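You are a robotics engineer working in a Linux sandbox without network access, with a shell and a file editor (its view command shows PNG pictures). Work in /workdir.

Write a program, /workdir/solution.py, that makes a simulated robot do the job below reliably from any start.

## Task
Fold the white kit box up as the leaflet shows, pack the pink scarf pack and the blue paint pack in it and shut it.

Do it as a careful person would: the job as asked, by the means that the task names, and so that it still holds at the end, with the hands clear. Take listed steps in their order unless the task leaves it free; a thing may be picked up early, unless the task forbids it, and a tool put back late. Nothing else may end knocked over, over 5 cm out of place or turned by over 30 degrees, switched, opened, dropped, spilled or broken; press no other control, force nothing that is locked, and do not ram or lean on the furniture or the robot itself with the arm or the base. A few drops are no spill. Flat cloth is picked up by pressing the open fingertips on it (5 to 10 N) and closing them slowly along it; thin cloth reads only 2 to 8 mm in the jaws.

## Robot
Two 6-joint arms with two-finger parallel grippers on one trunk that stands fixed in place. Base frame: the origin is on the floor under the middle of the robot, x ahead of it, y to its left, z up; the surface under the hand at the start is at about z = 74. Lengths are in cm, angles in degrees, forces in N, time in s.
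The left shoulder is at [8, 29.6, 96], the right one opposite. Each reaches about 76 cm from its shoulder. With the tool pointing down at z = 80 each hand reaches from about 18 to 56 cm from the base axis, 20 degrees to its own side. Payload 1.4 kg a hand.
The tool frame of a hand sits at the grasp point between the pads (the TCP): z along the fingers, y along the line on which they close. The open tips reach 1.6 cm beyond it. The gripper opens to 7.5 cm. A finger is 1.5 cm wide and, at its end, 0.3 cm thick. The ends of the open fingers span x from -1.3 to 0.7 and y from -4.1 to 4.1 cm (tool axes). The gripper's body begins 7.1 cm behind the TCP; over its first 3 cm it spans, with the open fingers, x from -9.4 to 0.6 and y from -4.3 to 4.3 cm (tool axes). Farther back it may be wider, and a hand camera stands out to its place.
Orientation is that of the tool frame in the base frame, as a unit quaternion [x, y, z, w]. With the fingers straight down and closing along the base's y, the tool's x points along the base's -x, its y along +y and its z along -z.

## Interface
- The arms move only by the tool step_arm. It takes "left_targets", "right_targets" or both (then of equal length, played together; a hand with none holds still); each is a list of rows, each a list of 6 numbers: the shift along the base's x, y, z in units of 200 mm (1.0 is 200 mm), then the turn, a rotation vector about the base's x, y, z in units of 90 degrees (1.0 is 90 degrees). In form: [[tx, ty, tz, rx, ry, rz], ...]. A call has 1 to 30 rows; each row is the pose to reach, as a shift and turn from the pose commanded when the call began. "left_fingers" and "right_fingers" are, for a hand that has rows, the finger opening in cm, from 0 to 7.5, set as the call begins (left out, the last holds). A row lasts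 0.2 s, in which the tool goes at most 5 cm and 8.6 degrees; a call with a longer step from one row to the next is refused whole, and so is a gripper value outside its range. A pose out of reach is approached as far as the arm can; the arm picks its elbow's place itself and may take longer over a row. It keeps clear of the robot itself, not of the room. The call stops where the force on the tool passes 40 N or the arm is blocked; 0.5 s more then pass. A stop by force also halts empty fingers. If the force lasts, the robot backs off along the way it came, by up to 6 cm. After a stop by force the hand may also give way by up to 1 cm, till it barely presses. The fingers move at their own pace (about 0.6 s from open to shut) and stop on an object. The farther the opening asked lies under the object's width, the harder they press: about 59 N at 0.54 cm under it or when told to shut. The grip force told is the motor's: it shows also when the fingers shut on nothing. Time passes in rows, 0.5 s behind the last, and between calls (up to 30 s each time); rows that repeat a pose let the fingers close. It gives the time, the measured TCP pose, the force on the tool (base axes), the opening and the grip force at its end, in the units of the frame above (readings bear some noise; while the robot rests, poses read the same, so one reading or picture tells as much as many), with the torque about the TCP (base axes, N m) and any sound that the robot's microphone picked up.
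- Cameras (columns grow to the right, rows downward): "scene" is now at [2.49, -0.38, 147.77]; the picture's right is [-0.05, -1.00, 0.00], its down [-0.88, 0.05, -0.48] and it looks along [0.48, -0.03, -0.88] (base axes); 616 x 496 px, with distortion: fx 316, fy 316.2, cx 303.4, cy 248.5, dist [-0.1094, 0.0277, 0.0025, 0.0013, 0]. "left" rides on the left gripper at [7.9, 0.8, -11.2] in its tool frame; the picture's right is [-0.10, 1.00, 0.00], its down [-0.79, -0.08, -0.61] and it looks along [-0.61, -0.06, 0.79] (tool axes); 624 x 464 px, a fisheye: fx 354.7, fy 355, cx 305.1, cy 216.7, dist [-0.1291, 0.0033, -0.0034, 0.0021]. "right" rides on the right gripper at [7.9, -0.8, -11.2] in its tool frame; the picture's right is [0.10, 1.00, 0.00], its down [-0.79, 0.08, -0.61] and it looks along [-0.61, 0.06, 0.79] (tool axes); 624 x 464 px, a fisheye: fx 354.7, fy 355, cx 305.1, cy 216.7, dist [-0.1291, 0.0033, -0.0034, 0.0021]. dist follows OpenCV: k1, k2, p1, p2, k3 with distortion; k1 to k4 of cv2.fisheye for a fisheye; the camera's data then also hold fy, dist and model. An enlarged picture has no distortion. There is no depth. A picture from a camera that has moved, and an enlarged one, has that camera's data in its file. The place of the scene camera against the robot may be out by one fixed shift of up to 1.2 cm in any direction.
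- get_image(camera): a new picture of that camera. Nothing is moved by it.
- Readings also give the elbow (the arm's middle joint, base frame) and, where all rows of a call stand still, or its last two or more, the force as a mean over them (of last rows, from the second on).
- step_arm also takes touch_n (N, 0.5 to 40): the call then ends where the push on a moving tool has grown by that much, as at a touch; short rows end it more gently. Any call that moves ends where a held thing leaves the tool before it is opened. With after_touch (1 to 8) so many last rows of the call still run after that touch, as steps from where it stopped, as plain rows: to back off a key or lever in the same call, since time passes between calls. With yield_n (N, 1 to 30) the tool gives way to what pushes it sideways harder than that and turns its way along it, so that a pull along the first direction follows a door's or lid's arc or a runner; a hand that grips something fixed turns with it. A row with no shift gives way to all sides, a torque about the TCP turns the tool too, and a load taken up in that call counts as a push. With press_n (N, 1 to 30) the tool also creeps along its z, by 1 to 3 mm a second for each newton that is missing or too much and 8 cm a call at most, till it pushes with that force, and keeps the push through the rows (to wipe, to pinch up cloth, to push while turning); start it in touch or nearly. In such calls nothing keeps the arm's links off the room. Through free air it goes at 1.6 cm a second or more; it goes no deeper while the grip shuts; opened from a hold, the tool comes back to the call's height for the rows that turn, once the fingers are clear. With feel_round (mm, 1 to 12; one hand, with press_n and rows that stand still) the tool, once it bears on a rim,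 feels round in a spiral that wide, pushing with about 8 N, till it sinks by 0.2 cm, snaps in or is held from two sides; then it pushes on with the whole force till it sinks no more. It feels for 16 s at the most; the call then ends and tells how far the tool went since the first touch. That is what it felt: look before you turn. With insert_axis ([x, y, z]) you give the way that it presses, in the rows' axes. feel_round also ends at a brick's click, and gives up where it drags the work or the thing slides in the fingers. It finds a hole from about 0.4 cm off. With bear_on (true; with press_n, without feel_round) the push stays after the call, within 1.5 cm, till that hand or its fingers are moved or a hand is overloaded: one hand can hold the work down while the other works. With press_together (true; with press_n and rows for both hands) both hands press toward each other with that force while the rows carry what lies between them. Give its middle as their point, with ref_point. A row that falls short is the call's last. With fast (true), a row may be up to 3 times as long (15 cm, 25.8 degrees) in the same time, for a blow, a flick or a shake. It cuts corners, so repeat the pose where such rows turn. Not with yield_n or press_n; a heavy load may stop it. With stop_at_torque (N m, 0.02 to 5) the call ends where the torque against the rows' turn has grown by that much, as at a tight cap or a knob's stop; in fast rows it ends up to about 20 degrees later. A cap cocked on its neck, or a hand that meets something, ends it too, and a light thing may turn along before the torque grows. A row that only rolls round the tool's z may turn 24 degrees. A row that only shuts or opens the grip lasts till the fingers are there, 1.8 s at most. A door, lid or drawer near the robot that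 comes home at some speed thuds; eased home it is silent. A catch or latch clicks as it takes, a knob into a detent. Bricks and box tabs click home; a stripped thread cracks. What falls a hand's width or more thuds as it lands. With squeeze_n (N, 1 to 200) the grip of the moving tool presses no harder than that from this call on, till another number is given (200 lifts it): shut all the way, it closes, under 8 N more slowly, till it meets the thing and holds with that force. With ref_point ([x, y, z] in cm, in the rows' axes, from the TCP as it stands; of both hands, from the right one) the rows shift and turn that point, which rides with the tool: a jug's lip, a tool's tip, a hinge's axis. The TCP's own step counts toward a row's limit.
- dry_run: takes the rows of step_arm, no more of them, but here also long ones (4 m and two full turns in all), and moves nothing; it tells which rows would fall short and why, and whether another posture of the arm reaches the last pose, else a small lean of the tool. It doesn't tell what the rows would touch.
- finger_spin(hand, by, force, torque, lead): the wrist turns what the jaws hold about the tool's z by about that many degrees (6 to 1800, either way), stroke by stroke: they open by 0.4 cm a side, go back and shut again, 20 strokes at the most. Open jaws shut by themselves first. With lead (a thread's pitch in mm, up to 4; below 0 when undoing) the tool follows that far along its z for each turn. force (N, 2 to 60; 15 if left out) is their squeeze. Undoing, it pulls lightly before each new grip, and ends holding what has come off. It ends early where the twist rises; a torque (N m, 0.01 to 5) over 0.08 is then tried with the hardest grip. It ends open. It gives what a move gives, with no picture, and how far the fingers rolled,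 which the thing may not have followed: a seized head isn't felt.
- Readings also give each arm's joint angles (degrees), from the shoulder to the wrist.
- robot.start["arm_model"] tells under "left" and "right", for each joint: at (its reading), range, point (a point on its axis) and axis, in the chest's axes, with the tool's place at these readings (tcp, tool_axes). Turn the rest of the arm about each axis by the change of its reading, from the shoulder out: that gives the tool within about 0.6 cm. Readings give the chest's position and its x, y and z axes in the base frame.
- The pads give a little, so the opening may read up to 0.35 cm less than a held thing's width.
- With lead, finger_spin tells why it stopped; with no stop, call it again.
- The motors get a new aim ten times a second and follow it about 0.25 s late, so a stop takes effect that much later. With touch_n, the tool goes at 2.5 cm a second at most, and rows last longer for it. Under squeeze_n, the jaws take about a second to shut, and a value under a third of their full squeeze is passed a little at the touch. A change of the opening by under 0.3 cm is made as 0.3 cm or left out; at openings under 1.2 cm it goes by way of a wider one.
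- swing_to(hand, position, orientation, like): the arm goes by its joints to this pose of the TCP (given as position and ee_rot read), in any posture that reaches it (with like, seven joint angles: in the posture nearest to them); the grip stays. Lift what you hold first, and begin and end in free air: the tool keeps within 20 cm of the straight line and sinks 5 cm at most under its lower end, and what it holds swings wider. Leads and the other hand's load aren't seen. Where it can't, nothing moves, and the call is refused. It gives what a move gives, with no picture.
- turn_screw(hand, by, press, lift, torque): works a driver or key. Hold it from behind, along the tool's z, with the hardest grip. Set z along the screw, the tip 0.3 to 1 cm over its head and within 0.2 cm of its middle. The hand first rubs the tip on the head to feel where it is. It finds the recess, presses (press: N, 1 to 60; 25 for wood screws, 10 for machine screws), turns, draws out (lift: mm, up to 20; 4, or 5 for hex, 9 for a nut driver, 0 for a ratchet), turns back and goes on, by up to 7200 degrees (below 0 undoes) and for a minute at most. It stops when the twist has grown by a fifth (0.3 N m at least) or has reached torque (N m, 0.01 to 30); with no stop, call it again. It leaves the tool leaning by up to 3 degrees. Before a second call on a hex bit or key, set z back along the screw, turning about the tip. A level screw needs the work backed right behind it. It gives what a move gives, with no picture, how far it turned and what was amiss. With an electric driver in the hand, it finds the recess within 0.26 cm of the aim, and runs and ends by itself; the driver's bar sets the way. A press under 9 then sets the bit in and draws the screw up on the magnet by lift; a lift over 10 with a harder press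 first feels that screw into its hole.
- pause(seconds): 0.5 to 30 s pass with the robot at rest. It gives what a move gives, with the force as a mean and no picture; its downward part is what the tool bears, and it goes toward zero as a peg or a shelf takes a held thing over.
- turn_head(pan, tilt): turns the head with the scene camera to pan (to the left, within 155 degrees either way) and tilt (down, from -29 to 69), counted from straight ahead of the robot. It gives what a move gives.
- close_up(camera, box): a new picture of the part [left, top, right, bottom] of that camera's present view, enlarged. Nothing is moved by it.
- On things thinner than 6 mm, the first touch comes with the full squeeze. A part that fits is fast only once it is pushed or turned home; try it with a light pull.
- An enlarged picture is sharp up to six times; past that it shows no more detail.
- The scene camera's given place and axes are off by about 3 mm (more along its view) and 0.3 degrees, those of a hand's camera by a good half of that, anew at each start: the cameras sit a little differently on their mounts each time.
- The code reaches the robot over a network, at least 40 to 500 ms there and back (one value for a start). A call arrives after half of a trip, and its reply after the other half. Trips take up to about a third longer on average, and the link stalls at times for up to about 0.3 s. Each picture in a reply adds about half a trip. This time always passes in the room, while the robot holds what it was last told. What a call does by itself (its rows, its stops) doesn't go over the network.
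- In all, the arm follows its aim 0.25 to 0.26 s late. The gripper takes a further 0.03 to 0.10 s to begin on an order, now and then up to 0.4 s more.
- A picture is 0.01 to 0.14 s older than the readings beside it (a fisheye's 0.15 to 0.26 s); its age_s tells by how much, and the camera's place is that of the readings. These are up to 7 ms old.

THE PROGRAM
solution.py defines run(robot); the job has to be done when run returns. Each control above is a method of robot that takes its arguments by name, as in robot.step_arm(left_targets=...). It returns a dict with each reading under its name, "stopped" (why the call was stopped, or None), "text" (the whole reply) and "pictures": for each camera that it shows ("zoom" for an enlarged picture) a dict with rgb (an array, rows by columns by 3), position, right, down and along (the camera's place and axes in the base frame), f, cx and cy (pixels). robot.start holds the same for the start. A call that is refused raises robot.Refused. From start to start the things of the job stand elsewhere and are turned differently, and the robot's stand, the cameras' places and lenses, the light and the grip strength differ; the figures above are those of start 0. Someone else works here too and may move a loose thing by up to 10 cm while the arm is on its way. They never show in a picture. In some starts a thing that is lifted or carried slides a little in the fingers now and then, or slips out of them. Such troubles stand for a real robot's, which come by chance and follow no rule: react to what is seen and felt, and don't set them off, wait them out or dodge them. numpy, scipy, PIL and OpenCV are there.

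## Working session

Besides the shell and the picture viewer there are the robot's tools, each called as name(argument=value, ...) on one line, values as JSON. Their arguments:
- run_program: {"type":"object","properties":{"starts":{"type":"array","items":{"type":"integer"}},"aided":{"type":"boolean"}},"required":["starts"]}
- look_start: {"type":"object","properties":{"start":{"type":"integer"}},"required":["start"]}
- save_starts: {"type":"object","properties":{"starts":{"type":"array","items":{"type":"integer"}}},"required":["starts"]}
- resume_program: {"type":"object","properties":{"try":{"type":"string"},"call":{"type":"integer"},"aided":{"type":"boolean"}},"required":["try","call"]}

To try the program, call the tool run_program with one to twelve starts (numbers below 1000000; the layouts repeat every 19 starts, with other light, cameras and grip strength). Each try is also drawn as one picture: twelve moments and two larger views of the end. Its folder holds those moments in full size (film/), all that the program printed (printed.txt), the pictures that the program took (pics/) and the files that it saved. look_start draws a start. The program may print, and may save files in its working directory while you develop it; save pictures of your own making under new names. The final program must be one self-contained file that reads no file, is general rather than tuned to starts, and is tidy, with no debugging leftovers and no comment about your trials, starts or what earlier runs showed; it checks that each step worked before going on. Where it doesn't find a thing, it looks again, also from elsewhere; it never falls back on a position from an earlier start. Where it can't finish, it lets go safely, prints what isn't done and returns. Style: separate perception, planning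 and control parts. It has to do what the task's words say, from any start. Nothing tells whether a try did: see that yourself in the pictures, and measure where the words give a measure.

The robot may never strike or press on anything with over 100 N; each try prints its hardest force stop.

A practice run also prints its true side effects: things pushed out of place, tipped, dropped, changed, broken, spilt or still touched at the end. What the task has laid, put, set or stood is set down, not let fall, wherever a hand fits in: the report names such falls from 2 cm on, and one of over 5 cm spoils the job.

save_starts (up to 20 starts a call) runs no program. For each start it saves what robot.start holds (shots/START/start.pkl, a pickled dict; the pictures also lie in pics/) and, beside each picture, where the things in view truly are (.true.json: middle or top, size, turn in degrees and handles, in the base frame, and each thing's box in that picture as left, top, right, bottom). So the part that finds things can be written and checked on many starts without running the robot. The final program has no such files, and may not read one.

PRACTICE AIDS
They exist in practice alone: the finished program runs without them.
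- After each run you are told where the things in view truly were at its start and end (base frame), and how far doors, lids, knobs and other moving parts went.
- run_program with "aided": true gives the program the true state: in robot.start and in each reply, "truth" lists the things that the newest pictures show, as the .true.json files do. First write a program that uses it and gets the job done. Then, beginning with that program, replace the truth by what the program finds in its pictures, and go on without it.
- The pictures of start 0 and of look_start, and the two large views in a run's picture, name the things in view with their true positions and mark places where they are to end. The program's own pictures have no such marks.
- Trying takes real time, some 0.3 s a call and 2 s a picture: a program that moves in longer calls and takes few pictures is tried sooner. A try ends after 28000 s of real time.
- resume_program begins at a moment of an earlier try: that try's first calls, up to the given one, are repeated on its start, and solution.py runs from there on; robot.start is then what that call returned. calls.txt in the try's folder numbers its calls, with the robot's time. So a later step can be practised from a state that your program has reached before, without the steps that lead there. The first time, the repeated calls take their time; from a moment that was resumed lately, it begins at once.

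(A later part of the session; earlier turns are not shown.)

```bash
cd /workdir && cat ops2.py
```

```text
def lost(v): return float(np.nan_to_num(v,nan=-50).min())
def hold_plan(b,h,spots,avoid=None,P=None):
    best=None;P=box_points(b.angles()) if P is None else P
    opts=list(itertools.product((-20,-10,0,15,30),(-50,-40,-30,-15,0,15,30,40,50),range(-105,106,15)))
    cost=np.array([.15*(abs(p-10)+abs(r))+.02*abs(s) for p,r,s in opts])
    for pt in spots:
        pt=np.r_[pt,.25][:3];w=b.B(*pt);az=np.degrees(np.arctan2(w[1]-30*SIGN[h],w[0]-6))-b.a
        L=np.array([down(az,p,r)@rot(Z,s) for p,r,s in opts]);tip=pt+0*L[:,0];R=b.M@L
        q,q9=[ik(h,b.B(*pt)+z*Z-R@TIP,R) for z in (0,8)]
        v=np.minimum(np.minimum(ease(h,q),ease(h,q9)),10*np.minimum(hand_gap(tip,L,0,P),hand_gap(tip+3*Z,L,0,P)))
        ok=v>0
        if avoid is not None: v[ok]=np.minimum(v[ok],np.nan_to_num(4*arm_gap(spheres(h,q[ok])[:,None],avoid).min(-1),nan=-50))
        t=np.minimum(v,12)*2+np.minimum(v,25)*.5-cost;i=t.argmax()
        if best is None or t[i]>best[0]: best=t[i],pt,L[i],opts[i],v[i]
    print('hold',h,round(best[4]),best[1],best[3]);return best[1:3]
def hold(b,h,pt,L,F=12):
    b.travel(h,b.P(h,(*pt[:2],9),L),0)
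    b.go(h,[b.P(h,pt+.8*Z,L),b.P(h,pt-.25*Z,L)],step=2)
    b.go(h,b.P(h,b.tips(h)[0],L,F=-F*Z),step=1);b.st(h,'hold')
def unhold(b,h,along=False):
    b.go(h,b.pose(h),step=1);b.rel(h,-9*b.cmd[h][1][:,2] if along else 9*Z)
def clear(b,h):
    if np.linalg.norm(b.cmd[OTHER[h]][0]-PARK[OTHER[h]][0])>1: b.park(OTHER[h])
CREASE={'right side':((0,8.65),90,4.98),'left side':((0,-8.65),-90,4.98),'inner wall':((13.93,0),0,4.83),
        'right lid wing':((-22,8.2),90,4.17),'left lid wing':((-22,-8.2),-90,4.17),'lid flap':((-28.56,0),180,4.17)}
class Crease:
    def __init__(s,b,name,hands=('left','right'),shift=0):
        s.b=b;s.name=name;o,a,s.L=CREASE[name];s.e=heading(a);s.t=np.cross(s.e,Z);s.a=a;best=None;b.box()
        for h,s.flip,s.pitch in itertools.product(hands,(1,-1),range(-20,36,5)):
            s.o=np.r_[o,0.]-shift*s.flip*s.t
            v=min(25,ease(h,b.Q(h,[(s.pt(y,z),s.R(r)) for y,z,r in ((2,0,0),(2,7,0),(2,2.5,45),(-2,2,45),(0,7,30))])).min())-abs(s.pitch)*.3
            if best is None or v>best[0]: best=v,h,s.flip,s.pitch,s.o
        s.v,s.h,s.flip,s.pitch,s.o=best;print(name,best)
    def pt(s,y,z): return s.o+y*s.e+z*Z
    def R(s,roll): return rot(s.t,roll)@down(s.a-90*s.flip,s.pitch)
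    def P(s,y,z,roll,F=0,w=0,mid=False):
        return s.b.P(s.h,s.pt(y,z),s.R(roll),(0,-s.flip*w/2,1.6),-F*Z,(0,0,1.6) if mid else None)
    def inner(s): return (s.b.tips(s.h)[s.flip<0]-s.o)@s.e
    def now(s): return s.b.ang(s.name)+(s.b.ang('wall top') if s.name=='inner wall' else 0)
    def seat(s,d,sq,press):
        b,h=s.b,s.h;b.box();L=s.L*np.cos(np.radians(s.now()));W=min(7.4,L+d+1)
        clear(b,h);b.travel(h,s.P(-d-.2,7,0,0,W),W,floor=6.5)
        b.go(h,[s.P(-d-.2,1,0,0,W),s.P(-d-.2,.2,-1,press,W,True)],step=2)
        b.go(h,s.P(-d,.2,-1,press,L+d+.1,True),0,squeeze_n=sq,hold=7);b.st(h,'seat')
    def lift(s,d=1.4,sq=14,press=18,top=48,turn=12):
        b,h=s.b,s.h;s.seat(d,sq,press);y=s.inner();w=b.W(h)
        b.go(h,[s.P(y,.2,t,press,w-t/80) for t in np.linspace(0,top,int(top/turn)+1)[1:]],turn=25,step=10,fast=True);b.st(h,'rolled')
        b.go(h,s.P(y,.3,top,4,7.4),7.4,hold=1)
        b.go(h,[s.P(y-.5,3,top*.8,0,7.4),s.P(y-1,7,0,0,7.4)]);b.st(h,'done')
    def pinch(s,d=.4):
        b,h=s.b,s.h;th=np.radians(s.now());s.seat(d,10,8);dep=s.L*np.sin(th)
        b.go(h,[s.P(s.L/2*np.cos(t),.2+s.L*np.sin(t)-dep,0,2) for t in np.linspace(th,np.pi/2,4)[1:]],0,squeeze_n=50,hold=3);b.st(h,'pinch')
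        return s.L-dep
    def overfold(s,top=54,wait=20):
        b,h=s.b,s.h;r=s.pinch()
        arc=lambda t:s.P(-r*np.sin(np.radians(t)),.125+r*np.cos(np.radians(t)),t,2)
        b.go(h,[arc(t) for t in np.linspace(0,top,8)]);b.st(h,'over')
        b.call('pause',seconds=wait)
        b.go(h,[arc(t) for t in np.linspace(top,0,8)])
        b.go(h,b.cmd[h],2.5,hold=2)
        b.go(h,s.P(.2,8,0));b.st(h,'done')
    def fold(s,goal=78):
        for k in range(6):
            if s.now()>goal: break
            s.lift() if s.now()<25 else s.overfold()
class Ear:
    def __init__(s,b,su,sv,goal=150,hands=('left','right')):
        s.b=b;s.su=su;s.sv=sv;b.box();best=None
        s.side='right side' if sv>0 else 'left side';s.name=s.side.split()[0]+(' front ear' if su>0 else ' back ear');s.wall=b.ang(s.side);s.now=b.ang(s.name)
        for h,s.flip,s.pitch,s.lead,s.top in itertools.product(hands,(1,-1),(-15,0,15,30),(0,20,40),range(goal,70,-20)):
            if s.flip<0 and s.pitch<0 or s.top<s.now+60 and s.top<goal: continue
            v=ease(h,b.Q(h,s.poses())).min()
            v=min(v,8)*4+min(v,20)*.3-.1*abs(s.pitch)-.15*s.lead-2*(s.flip<0)+.3*s.top
            if best is None or v>best[0]: best=v,h,s.flip,s.pitch,s.lead,s.top
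        v,s.h,s.flip,s.pitch,s.lead,s.top=best;print(s.name,best[1:],ease(s.h,b.Q(s.h,s.poses())).min().round())
    def rest(s): return max(.67*s.top-8,min(s.now+s.lead,s.top))
    def poses(s): return [s.at(s.now+s.lead,4.5),s.at(s.rest(),4.5)]+[s.at(t) for t in np.linspace(s.now+s.lead,s.top,6)]
    def at(s,t,up=0,wall=None):
        """flip>0: gripper body toward the ear's free end"""
        W=rot(X,s.sv*((s.wall if wall is None else wall)-90));az=(0 if s.su>0 else 180)-s.su*s.sv*t
        r,z=(3.4,2.4) if s.flip>0 else (4.4,2.8)
        return np.array([s.su*7.82,s.sv*8.65,.125])+W@(r*heading(az)+z*Z)+up*Z,W@down(az+90*(1-s.flip),s.pitch)
    def fold(s,wait=10):
        b,h=s.b,s.h;t0=s.now+s.lead
        first=lambda up:b.P(h,s.at(s.now+s.lead/2,up)[0],s.at(t0)[1])
        b.travel(h,first(4.5),4+s.lead/13,floor=6.5)
        b.go(h,first(0),step=2)
        b.go(h,b.P(h,*s.at(t0)),0,squeeze_n=40,hold=6);b.st(h,'pinch')
        b.go(h,[b.P(h,*s.at(t,wall=s.wall+(90-s.wall)*min(1,t/90))) for t in np.linspace(t0,s.top,10)]);b.st(h,'over')
        b.call('pause',seconds=wait)
        b.go(h,[b.P(h,*s.at(t)) for t in np.linspace(s.top,s.rest(),5)])
        b.go(h,b.cmd[h],3,hold=2)
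        b.go(h,b.P(h,*s.at(s.rest(),4.5)));b.st(h,'done')
def ear(b,su,sv,goal=150,given=None):
    for k in range(3):
        e=Ear(b,su,sv,goal);o=OTHER[e.h]
        spots=[(u,v) for u in (-26,-21,-16,-1,2,12,16) for v in ((-2,2) if -10<u<10 else (-6,0,6)) if np.hypot(u-su*7.8,v-sv*8.6)>12 and (u<-15 or su<0 or u<10)]
        H=hold_plan(b,o,given or spots,spheres(e.h,b.Q(e.h,e.poses())))
        clear(b,o);hold(b,o,*H)
        e.fold();b.park(e.h);unhold(b,o);b.park(o)
        if e.top==goal: break
def carry(b,goal,sides=(1,-1)):
    b.box();c0,a0=b.c.copy(),b.a;c1=np.r_[goal[:2],TABLE];best=None
    def world(pt,L,t):
        M=rot(Z,a0+(goal[2]-a0)*t);return c0+(c1-c0)*t+M@pt-M@L@TIP,M@L
    for h,sv,u,flip,pitch in itertools.product(SIGN,sides,(-4,0,4),(0,180),(-15,0,15,30)):
        W=rot(X,sv*(b.ang('right side' if sv>0 else 'left side')-90));pt=np.array([u,sv*8.65,.125])+W@[0,0,2.6];L=W@down(flip,pitch)
        w=[world(pt+up*Z,L,t) for t,up in ((0,5),(0,0),(.5,0),(1,0),(1,5))]
        v=min(25,ease(h,ik(h,np.array([x[0] for x in w]),np.array([x[1] for x in w]))).min())-.1*abs(pitch)-.2*abs(u)
        if best is None or v>best[0]: best=v,h,pt,L
    v,h,pt,L=best;print('carry',v,h,pt)
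    clear(b,h);b.travel(h,b.aim(h,*world(pt+5*Z,L,0)),3.5,floor=6.5)
    b.go(h,b.aim(h,*world(pt,L,0)),step=2)
    b.go(h,b.cmd[h],0,squeeze_n=40,hold=5)
    b.go(h,[b.aim(h,*world(pt+.2*Z,L,t)) for t in np.linspace(0,1,6)]+[b.aim(h,*world(pt,L,1))],step=1.5,turn=3)
    b.go(h,b.cmd[h],3,hold=2)
    b.go(h,b.aim(h,*world(pt+5*Z,L,1)));b.box();print('carried',b.c,b.a)
def uz(a): return np.array([np.cos(np.radians(a)),0,np.sin(np.radians(a))])
def ridge(al): return np.array([8.15,0,.125])+5.11*uz(al)
def face(al,psi,r):
    """point on the outer face of the inner wall, r from the first top hinge"""
    b1=min(psi,al+90);return ridge(al)+.67*uz(b1)+(r-.67)*uz(psi)+.125*uz(psi-90)
class Front:
    def __init__(s,b,flip=1,pitch=0,h='left'): s.b=b;s.flip=flip;s.pitch=pitch;s.h=h;s.v=2.*flip*Y
    def R(s,roll): return rot(-Y,roll)@down(-90*s.flip,s.pitch)
    def P(s,pt,roll,F=None,y=0): return s.b.P(s.h,pt+s.v,s.R(roll),(0,s.flip*y,1.6),F)
    def state(s): a=s.b.ang('front wall');return a,a+s.b.ang('wall top')+s.b.ang('inner wall')
    def grab(s,tilt=35,W=3):
        b,h=s.b,s.h;b.box();al,psi=s.state();E=ridge(al)+5.5*uz(psi)
        t=np.array([E[0]-max(0,E[2]-.8)*np.tan(np.radians(tilt))+.1,0,.35]);d=uz(90-tilt)
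        b.travel(h,s.P(t+7*d+.4*X,-tilt,y=W/2),W,floor=5)
        b.go(h,[s.P(t+2*d+.4*X,-tilt,y=W/2),s.P(t+.4*X,-tilt,y=W/2),s.P(t-.4*X,-tilt,-X,y=W/2)],step=1.5);b.st(h,'under')
        r=np.linalg.norm(t-.4*X-ridge(al))
        b.go(h,[s.P(ridge(al)+r*uz(a),-tilt,y=W/2*(1-k)) for k,a in zip((.3,.7,1),np.linspace(10,90-tilt,3))],0,squeeze_n=40,hold=4);b.st(h,'pinched')
        s.r=r;return r
    def lead(s,path,tag,F=None):
        s.b.go(s.h,[s.P(ridge(a)+s.r*uz(p),p-90,F) for a,p in path],step=2);s.b.st(s.h,tag)
    def push(s,al,psi,W=6,r=4.,tilt=-15,last=240,N=5):
        b,h=s.b,s.h;b.box();y=-W/2-.15
        def at(a,p,F=1,gap=0,y=y):
            n=uz(p-90);roll=np.interp(p,(100,170),(tilt,0));pull=np.interp(p,(170,225),(0,3))
            return s.P(face(a,p,r)+gap*n,roll,F*(-np.interp(p,(110,160),(2.5,N))*n+pull*uz(p)),y)
        b.travel(h,s.P(face(al,psi,r)+[1.5,0,5],tilt,y=y),W)
        b.go(h,[at(al,psi,0,1.2),at(al,psi,0)],step=2)
        p0=min(psi+92-al,175)
        b.go(h,[at(al+(90-al)*k,psi+(p0-psi)*k,k) for k in (.3,.6,1)],step=1.5);b.st(h,'up')
        b.go(h,[at(90,p) for p in np.linspace(p0,180,4)],step=1.5);b.st(h,'180')
        b.go(h,[at(90,p) for p in np.linspace(180,last,6)],step=1);b.st(h,'deep')
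        z=b.tips(h)[0][2]
        b.go(h,s.P(np.array([7.8,0,z]),0,-4*Z),0,squeeze_n=12,hold=8);b.st(h,'shut')
        z=b.tips(h)[0][2]
        b.go(h,s.P(np.array([7.8,0,z]),0),0,squeeze_n=30,hold=3);b.st(h,'30')
        b.go(h,s.P(np.array([7.8,0,z]),0),0,squeeze_n=200,hold=3);b.st(h,'60')
        b.go(h,s.P(np.array([7.8,0,z]),0,-10*Z),hold=3);b.st(h,'down')
        b.go(h,s.P(np.array([7.8,0,z]),0),3,hold=2);b.rel(h,7*Z);b.st(h,'done')
def pk(b,n):
    t=b.T[n];print(n,t['centre'],t['yaw'],t['tilt']);return np.array(t['centre']),t['yaw'],t['size']
def drag(b,n,goal,F=5):
    c,yaw,size=pk(b,n);best=None
    for h,d,p,s in itertools.product(SIGN,(-4,0,4),range(0,65,5),(0,)):
        pt=c+d*heading(yaw)+size[2]/2*Z;g=np.r_[goal,pt[2]];az=lambda x:np.degrees(np.arctan2(x[1]-30*SIGN[h],x[0]-6))
        w=[(pt+5*Z,down(az(pt),p)),(pt,down(az(pt),p)),(g,down(az(pt),p))]
        v=min(12,min(ease(h,ik(h,a-R@TIP,R)) for a,R in w))-.05*p-.3*np.linalg.norm(pt-g)
        if best is None or v>best[0]: best=v,h,pt,g,w[0][1],p,d
    v,h,pt,g,R,p,d=best;print('drag',v,h,p,d)
    A=lambda x,F=None:b.aim(h,x-R@TIP,R,F)
    clear(b,h);b.travel(h,A(pt+5*Z),0,floor=6.5)
    b.go(h,A(pt+.6*Z),step=2);b.go(h,A(pt+.3*Z,-F*Z),step=.7);b.st(h,'press')
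    b.go(h,[A(pt+(g-pt)*k+.3*Z,-F*Z+2*unit(g-pt)) for k in np.linspace(0,1,6)],step=1.5);b.st(h,'dragged')
    b.go(h,A(g+5*Z));b.park(h);b.pic();pk(b,n)
def put(b,n,slots,sq=10):
    b.box();c,yaw,size=pk(b,n);best=None;P=box_points(b.angles())
    for h,fl,pitch,d,(su,sv,sa),f2 in itertools.product(SIGN,(0,180),range(-10,50,5),(-3,0,3),slots,(0,180)):
        R=down(yaw+fl,pitch);tip=c+d*heading(yaw+fl);tip[2]=TABLE+.45+.7*np.sin(np.radians(abs(pitch)))
        L=down(sa+f2,pitch);t2=np.array([su,sv,tip[2]-TABLE+.25])+d*heading(sa+f2)
        v=min(ease(h,ik(h,tip+z*Z-R@TIP,R)) for z in (0,6));v=min(v,ease(h,b.Q(h,[(t2,L),(t2+7*Z,L)])).min())
        if v<3: continue
        v=min(v,15*hand_gap(t2,L,size[1]+1.2,P))
        sc=min(v,10)*3-.1*abs(pitch)-abs(d)
        if best is None or sc>best[0]: best=sc,v,h,pitch,d,tip,R,t2,L,(su,sv,sa)
    sc,v,h,pitch,d,tip,R,t2,L,slot=best;print('put',v,h,pitch,d,slot)
    A=lambda x:b.aim(h,x-R@TIP,R)
    clear(b,h);b.travel(h,A(tip+6*Z),7.4,floor=6)
    b.go(h,A(tip),step=2);b.go(h,A(tip),0,squeeze_n=sq,hold=7);print('grip',b.W(h),b.r[h+'_gripper_force'])
    b.go(h,A(tip+6.5*Z),step=2);pk(b,n)
    b.travel(h,b.P(h,t2+6.5*Z,L),floor=6);b.st(h,'over')
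    b.go(h,b.P(h,t2,L),step=1.5);b.st(h,'down');pk(b,n)
    b.go(h,b.cmd[h],size[1]+1.2,hold=2);b.go(h,b.P(h,t2+7*Z,L),step=2);b.park(h);b.pic()
    print(b.M.T@(pk(b,n)[0]-b.c));return slot
def stride(L,A,s,th):
    """roll and opening with the inner tip A inside the crease and the outer pad on the flap"""
    t=np.radians(th);n=.125*np.array([np.sin(t),-np.cos(t)])+[A,-.125];d=np.array([np.cos(t),np.sin(t)])
    e=L*d+n;w=np.sqrt(max(e@e-s*s,.01));roll=np.degrees(np.arctan2(e[1],e[0])-np.arctan2(s,w))
    if th>90+roll: e=(L-s)*d+n;w=np.linalg.norm(e);roll=np.degrees(np.arctan2(e[1],e[0]))
    return roll,w
def astride(c,top,A,s=1.8,F=10,wait=10,step=12,verbose=True):
    b,h=c.b,c.h;b.box();th=c.now();roll,w=stride(c.L,A,s,th);W=min(7.4,w+.8);print('astride',th,roll,w)
    clear(b,h);b.travel(h,c.P(-A,7,roll*.5,0,W),W,floor=6.5)
    b.go(h,[c.P(-A,1,roll,0,W),c.P(-A,.25,roll,F,W)],step=2);b.st(h,'down')
    for t in np.linspace(th,top,int((top-th)/step)+2)[1:]:
        roll,w=stride(c.L,A,s,t);b.go(h,c.P(-A,.25,roll,F,w),w-.1,squeeze_n=25)
        if verbose: b.st(h,f'{t:.0f}')
    b.call('pause',seconds=wait);b.st(h,'held')
    for t in np.linspace(top,.67*top-11,4)[1:]:
        roll,w=stride(c.L,A,s,t);b.go(h,c.P(-A,.25,roll,F/2,w),min(7.4,w+.3))
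    b.go(h,c.P(-A,.5,roll,0,w+1),min(7.4,w+1));b.go(h,c.P(-A,7,roll*.5,0,w+1));b.st(h,'done')

def lidpt(be,la,d,dep):
    """point d from the lid hinge and dep inside the lid"""
    a=180-be-la;return np.array([-8.15,0,.125])+5.11*uz(180-be)+d*uz(a)+dep*uz(a-90)
def raise_lid(b,h='right',sv=-1,sq=10,p0=30,top=92):
    b.box();d,dep=11.3,2.9;v=sv*(8.2+dep*np.cos(np.radians(b.ang('left lid wing' if sv<0 else 'right lid wing'))))*Y
    at=np.array([0,0,.7])
    def P(be,la=0,up=0,pitch=None): 
        L=down(0,p0*(1-be/top) if pitch is None else pitch);return b.P(h,lidpt(be,la,d,dep)+v-up*L[:,2],L,at)
    path=[(lidpt(be,0,d,dep)+v,down(0,p0*(1-be/top))) for be in np.linspace(0,top,6)]
    o=OTHER[h];H=hold_plan(b,o,[(3,y,2.05) for y in (-3,0,3)],spheres(h,b.Q(h,path)),np.r_[box_points(b.angles()),box_points({**b.angles(),'back wall':90,'lid':15})])
    hold(b,o,*H,F=8)
    b.travel(h,P(0,0,5),2.5,floor=6.5);b.go(h,P(0),step=2);b.go(h,P(0),0,squeeze_n=sq,hold=6);b.st(h,'pinch')
    for a0,a1 in ((0,30),(30,60),(60,top)):
        b.go(h,[P(be,min(be/2,8)) for be in np.linspace(a0,a1,4)[1:]],step=2);b.st(h,'up')
    b.call('pause',seconds=10)
    pe=0
    b.go(h,[P(be,8*(be-50)/42,pitch=pe) for be in np.linspace(top,50,5)[1:]],step=2);b.st(h,'back')
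    b.go(h,b.cmd[h],2,hold=2);b.st(h,'open');b.go(h,P(50,0,6,pe));b.st(h,'off')
def fold2(c,goal):
    for k in range(8):
        th=c.now()
        if th>goal-6: break
        if th<26: c.lift();continue
        s=min(1.5,c.L*np.sin(np.radians(th)));A=max(a for a in np.arange(1.5,c.L+.5,.1) if stride(c.L,a,s,th)[1]<6.9)
        top=max(t for t in np.arange(th,(goal+11)/.67+6,2) if all(stride(c.L,A,s,x)[0]<42 for x in np.arange(th,t+1,2)))
        print('A',A,'top',top);astride(c,top,A,s,wait=10 if top>140 else 2,verbose=False)
def stride(L,A,r,th):
    def vec(r,th): t=np.radians(th);return r*np.array([np.cos(t),np.sin(t)])+.125*np.array([np.sin(t),-np.cos(t)])+[A,-.125]
    tip=vec(r,max(th,122));roll=np.degrees(np.arctan2(tip[1],tip[0]))
    if th>=122: return roll,np.linalg.norm(tip)
    roll=np.interp(th,(72,122),(8,roll));return roll,vec(L,th)@heading(roll)[:2]
def fold2(c,goal):
    for k in range(8):
        th=c.now()
        if th>goal-6: break
        if th<26: c.lift()
        elif th<60: c.overfold(32,3)
        else: astride(c,(goal+11)/.67+3,4.4,2.5,verbose=False)
def raise_lid(b,h='right',sv=-1,sq=10,p0=30,p1=20,top=75):
    b.box();d,dep=11.3,2.9;v=sv*(8.2+dep*np.cos(np.radians(b.ang('left lid wing' if sv<0 else 'right lid wing'))))*Y
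    at=np.array([0,0,.7])
    def P(be,la=0,up=0,pitch=None): 
        L=down(0,p0+(p1-p0)*be/top if pitch is None else pitch);return b.P(h,lidpt(be,la,d,dep)+v-up*L[:,2],L,at)
    path=[(lidpt(be,0,d,dep)+v,down(0,p0+(p1-p0)*be/top)) for be in np.linspace(0,top,6)]
    o=OTHER[h];H=hold_plan(b,o,[(3,y,2.05) for y in (-3,0,3)],spheres(h,b.Q(h,path)),np.concatenate([box_points({**b.angles(),'back wall':90,'lid':la}) for la in (15,25,35,42)]))
    hold(b,o,*H,F=9)
    b.travel(h,P(0,0,5),2.5,floor=6.5);b.go(h,P(0),step=2);b.go(h,P(0),0,squeeze_n=sq,hold=6);b.st(h,'pinch')
    b.go(h,[P(be,min(be/2,10)) for be in np.linspace(0,top,10)[1:]],step=2);b.st(h,'up')
    b.call('pause',seconds=10);r=.67*top-11
    b.go(h,[P(be,10*(be-r)/(top-r),pitch=p1) for be in np.linspace(top,r,5)[1:]],step=2);b.st(h,'back')
    b.go(h,b.cmd[h],2,hold=2);b.st(h,'open');b.go(h,P(r,0,6,p1));b.st(h,'off')
def close_lid(b,h='right',flip=1,lean=32):
    b.box();be,la=b.ang('back wall'),b.ang('lid');L=rot(-Y,lean)@down(90*flip);z=L[:,2];n=np.cross(z,Y)
    print('n',n);v=0*Y
    def hook(be,la,gap=0,up=0): return b.P(h,lidpt(be,la,15.4,-.1)+v+(2.5-up)*z-(.55+gap)*n,L)
    def tip(be,la,d=12.9,R=0,N=0): return b.P(h,lidpt(be,la,d,-.35)+v,L,F=-R*uz(180-be-la)+N*uz(90-be-la))
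    b.travel(h,hook(be,la,1.5,6),0);b.go(h,[hook(be,la,1.5),hook(be,la)],step=2);b.st(h,'hook')
    b.go(h,[hook(be+(58-be)*k,la+(8-la)*k) for k in (.5,1)],step=1.5);b.st(h,'ramp')
    b.go(h,[tip(x,10,R=1) for x in (65,72,80)],step=1.5);b.st(h,'up')
    b.go(h,[tip(*x,R=1,N=1) for x in [(88,12),(90,20),(90,30),(90,42)]],step=1.5);b.st(h,'over');b.call('pause',seconds=10);print('MARK',b.n)
    o=OTHER[h];unhold(b,o,True);b.park(o);b.st(h,'alone')
    for path in ([(88,50)],[(86,62),(84,72)],[(84,78),(84,84)],[(86,88),(90,90)]):
        b.go(h,[tip(*x,R=2*np.sin(np.radians(sum(x))),N=1) for x in path],step=1.5);b.st(h,str(path[-1]))
    for N in (4,8,14):
        b.go(h,tip(90,90,N=N),step=1);b.st(h,f'N{N}')
    b.call('pause',seconds=10)
    b.go(h,tip(90,90),step=1);b.rel(h,3*Z,step=1);b.st(h,'up3');b.rel(h,6*Z,step=1);b.st(h,'up9');b.park(h);b.st(h,'parked')
def close_part(b,h='right',flip=-1,lean=28):
    b.box();be,la=b.ang('back wall'),b.ang('lid');L=rot(-Y,lean)@down(90*flip);z=L[:,2];n=np.cross(z,Y);v=0*Y
    def hook(be,la,gap=0,up=0): return b.P(h,lidpt(be,la,15.4,-.1)+v+(2.5-up)*z-(.55+gap)*n,L)
    def tip(be,la,d=12.9,R=0,N=0): return b.P(h,lidpt(be,la,d,-.35)+v,L,F=-R*uz(180-be-la)+N*uz(90-be-la))
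    b.travel(h,hook(be,la,1.5,6),0);b.go(h,[hook(be,la,1.5),hook(be,la)],step=2)
    b.go(h,[hook(be+(58-be)*k,la+(8-la)*k) for k in (.5,1)],step=1.5)
    b.go(h,[tip(x,10,R=1) for x in (65,72,80)],step=1.5)
    b.go(h,[tip(*x,R=1,N=1) for x in [(88,12),(90,20),(90,30),(90,42)]],step=1.5);b.st(h,'over');print('MARK',b.n)
    o=OTHER[h];unhold(b,o,True);b.park(o)
    for path in ([(88,50)],[(86,62),(84,72)]):
        b.go(h,[tip(*x,R=2*np.sin(np.radians(sum(x))),N=1) for x in path],step=1.5);b.st(h,str(path[-1]))
def Lp(lean,flip=-1): return rot(-Y,lean)@down(90*flip)
def lid1(b,P='right',H='left',vp=-3,vh=4,top=62):
    b.box();W=np.array([7.81,vh,3.4])
    b.travel(H,b.P(H,W+5*Z,Lp(0)),3.2,floor=6.5);b.go(H,b.P(H,W,Lp(0)),step=2);b.go(H,b.cmd[H],0,squeeze_n=50,hold=6)
    b.go(H,b.P(H,b.tips(H)[0]/2+b.tips(H)[1]/2,Lp(0),F=-8*Z),step=1);b.st(H,'hold')
    def at(al,lean,up=0,F=None):
        L=Lp(lean);return b.P(P,lidpt(.52*al,.48*al,15.3,0)+vp*Y-(1.5+up)*L[:,2],L,F=F)
    b.travel(P,b.P(P,(-29.2,vp,7),Lp(0)),4,floor=6.5);b.go(P,b.P(P,(-29.2,vp,1.7),Lp(0)),step=2)
    b.go(P,at(0,0),0,squeeze_n=30,hold=6);b.st(P,'pinch')
    for a0,a1 in ((0,top/2),(top/2,top)):
        b.go(P,[at(a,-a*.22) for a in np.linspace(a0,a1,4)[1:]],step=2);b.st(P,'up')
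    b.go(P,[at(a,-a*.2) for a in np.linspace(top,24,5)[1:]],step=2);b.st(P,'back')
    b.go(P,b.cmd[P],3,hold=2);b.go(P,at(24,-7,5),step=2);b.st(P,'off')
    be,la=b.ang('back wall'),b.ang('lid')
    def hook(be,la,lean,gap=0,up=0):
        L=Lp(lean);z=L[:,2];return b.P(P,lidpt(be,la,15.4,-.1)+vp*Y+(2.5-up)*z-(.55+gap)*np.cross(z,Y),L)
    def tip(be,la,d=12.9,R=0,N=0): return b.P(P,lidpt(be,la,d,-.35)+vp*Y,Lp(28),F=-R*uz(180-be-la)+N*uz(90-be-la))
    b.go(P,[hook(be,la,12,2,8),hook(be,la,12,2)],0,step=2.5);b.go(P,hook(be,la,12),step=1);b.st(P,'hook')
    b.go(P,[hook(be+(52-be)*k,la+(14-la)*k,12+16*k) for k in (.25,.5,.75,1)],step=1.5);b.st(P,'ramp')
    b.go(P,[tip(x,14,R=1) for x in (60,68,76)],step=1.5);b.st(P,'up')
    b.go(P,[tip(*x,R=1,N=1) for x in [(88,14),(90,22),(90,28)]],step=1.5);b.st(P,'over');print('MARK',b.n)
    b.go(H,b.P(H,W,Lp(0)),2.5,hold=2);b.go(H,[b.P(H,W+3*Z,Lp(0))],step=1.5);b.go(H,b.P(H,W+3*Z,Lp(-30)),0);b.st(P,'free')
    S=np.array([7.7,vh,5.4]);b.go(H,b.P(H,S+.1*Z,Lp(-30)),step=1);b.go(H,b.P(H,S+.1*Z,Lp(-30),F=-10*Z),step=1);b.st(H,'stand')
    for path in ([(90,40),(90,50)],[(89,60),(88,70)]):
        b.go(P,[tip(*x,R=1,N=1) for x in path],step=1.5);b.st(P,str(path[-1]))
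    print('MARK',b.n)
def fork(b,H,g,vh=4,F=None,df=1.5,up=0,**kw):
    c,s=np.cos(np.radians(g)),np.sin(np.radians(g));W=.92*c+df*s+.2*(g>0);L=Lp(-g)
    return b.P(H,np.array([8.28,vh,5.36-df])-W/2*np.array([c,0,-s])-up*L[:,2],L,F=F),W
def lid2(b,P='right',H='left',vp=-3,vh=4,top=62):
    b.box()
    b.travel(H,fork(b,H,0,up=5)[0],3.2,floor=6.5);b.go(H,fork(b,H,0,df=2)[0],step=2);b.go(H,b.cmd[H],0,squeeze_n=50,hold=6)
    b.go(H,fork(b,H,0,df=2,F=-6*Z)[0],step=1);b.st(H,'hold')
    def at(al,lean,up=0,F=None):
        L=Lp(lean);return b.P(P,lidpt(.6*al,.4*al,15.3,0)+vp*Y-(1.5+up)*L[:,2],L,F=F)
    b.travel(P,b.P(P,(-29.2,vp,7),Lp(0)),4,floor=6.5);b.go(P,b.P(P,(-29.2,vp,1.7),Lp(0)),step=2)
    b.go(P,at(0,0),0,squeeze_n=30,hold=6);b.st(P,'pinch')
    for a0,a1 in ((0,top/2),(top/2,top)):
        b.go(P,[at(a,-a*.22,F=3*uz(180-.9*a)) for a in np.linspace(a0,a1,4)[1:]],step=2);b.pic();b.st(P,'up')
    b.go(P,[at(a,-a*.2) for a in np.linspace(top,24,5)[1:]],step=2)
    b.go(P,b.cmd[P],3,hold=2);b.go(P,at(24,-7,5),step=2);b.pic();b.st(P,'off')
    be,la=b.ang('back wall'),b.ang('lid')
    def hook(be,la,lean,gap=0,up=0):
        L=Lp(lean);z=L[:,2];return b.P(P,lidpt(be,la,15.4,-.1)+vp*Y+(4-up)*z-(.7+gap)*np.cross(z,Y),L)
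    def tip(be,la,d=11,R=0,N=0): return b.P(P,lidpt(be,la,d,-.35)+vp*Y,Lp(28),F=-R*uz(180-be-la)*-1+N*uz(90-be-la))
    b.go(P,[hook(be,la,12,2,10),hook(be,la,12,2)],0,step=2.5);b.go(P,hook(be,la,12),step=1);b.st(P,'hook')
    b.go(P,[hook(be+(44-be)*k,la+(18-la)*k,12+16*k) for k in (.25,.5,.75,1)],step=1.5);b.pic();b.st(P,'ramp')
    b.go(P,[tip(*x,R=.5,N=1) for x in ((52,20),(60,22),(68,24))],step=1.5);b.pic();b.st(P,'up')
    b.go(P,[tip(*x,R=1,N=1.5) for x in [(78,26),(88,28),(90,30)]],step=1.5);b.pic();b.st(P,'over');print('MARK',b.n)
    b.go(H,fork(b,H,0,df=2)[0],1.5,hold=2);b.go(H,[fork(b,H,g)[0] for g in (0,15,30)],fork(b,H,30)[1],step=1.5,turn=5);b.st(H,'fork')
    for path in ([(90,40),(90,50)],[(90,62)]):
        b.go(P,[tip(*x,R=1,N=2) for x in path],step=1.5);b.pic();b.st(P,str(path[-1]))
    print('MARK',b.n)
    for la,g in ((66,15),(69,0)):
        w,W=fork(b,H,g,df=1.2);b.move(**{P:tip(90,la,R=1,N=2),H:w,H[0]+'f':W if g else 0},step=1,turn=4,squeeze_n=30,hold=3);b.st(P,'tuck');b.st(H,'tuck')
    b.go(P,tip(90,78,N=5),step=1);b.st(P,'in');print('MARK',b.n)
    b.go(H,fork(b,H,0,df=1.2)[0],1.3,hold=2);b.move(**{P:tip(90,84,N=5),H:fork(b,H,-0,df=1.2,up=2)[0]},step=.5);b.st(P,'out')
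    b.go(H,fork(b,H,15,up=8)[0]);b.go(P,tip(90,90,N=12),step=1);b.st(P,'shut')
    b.go(P,tip(90,90),step=1);b.rel(P,8*Z);b.park(P);b.park(H);b.pic();b.st(P,'end')
```

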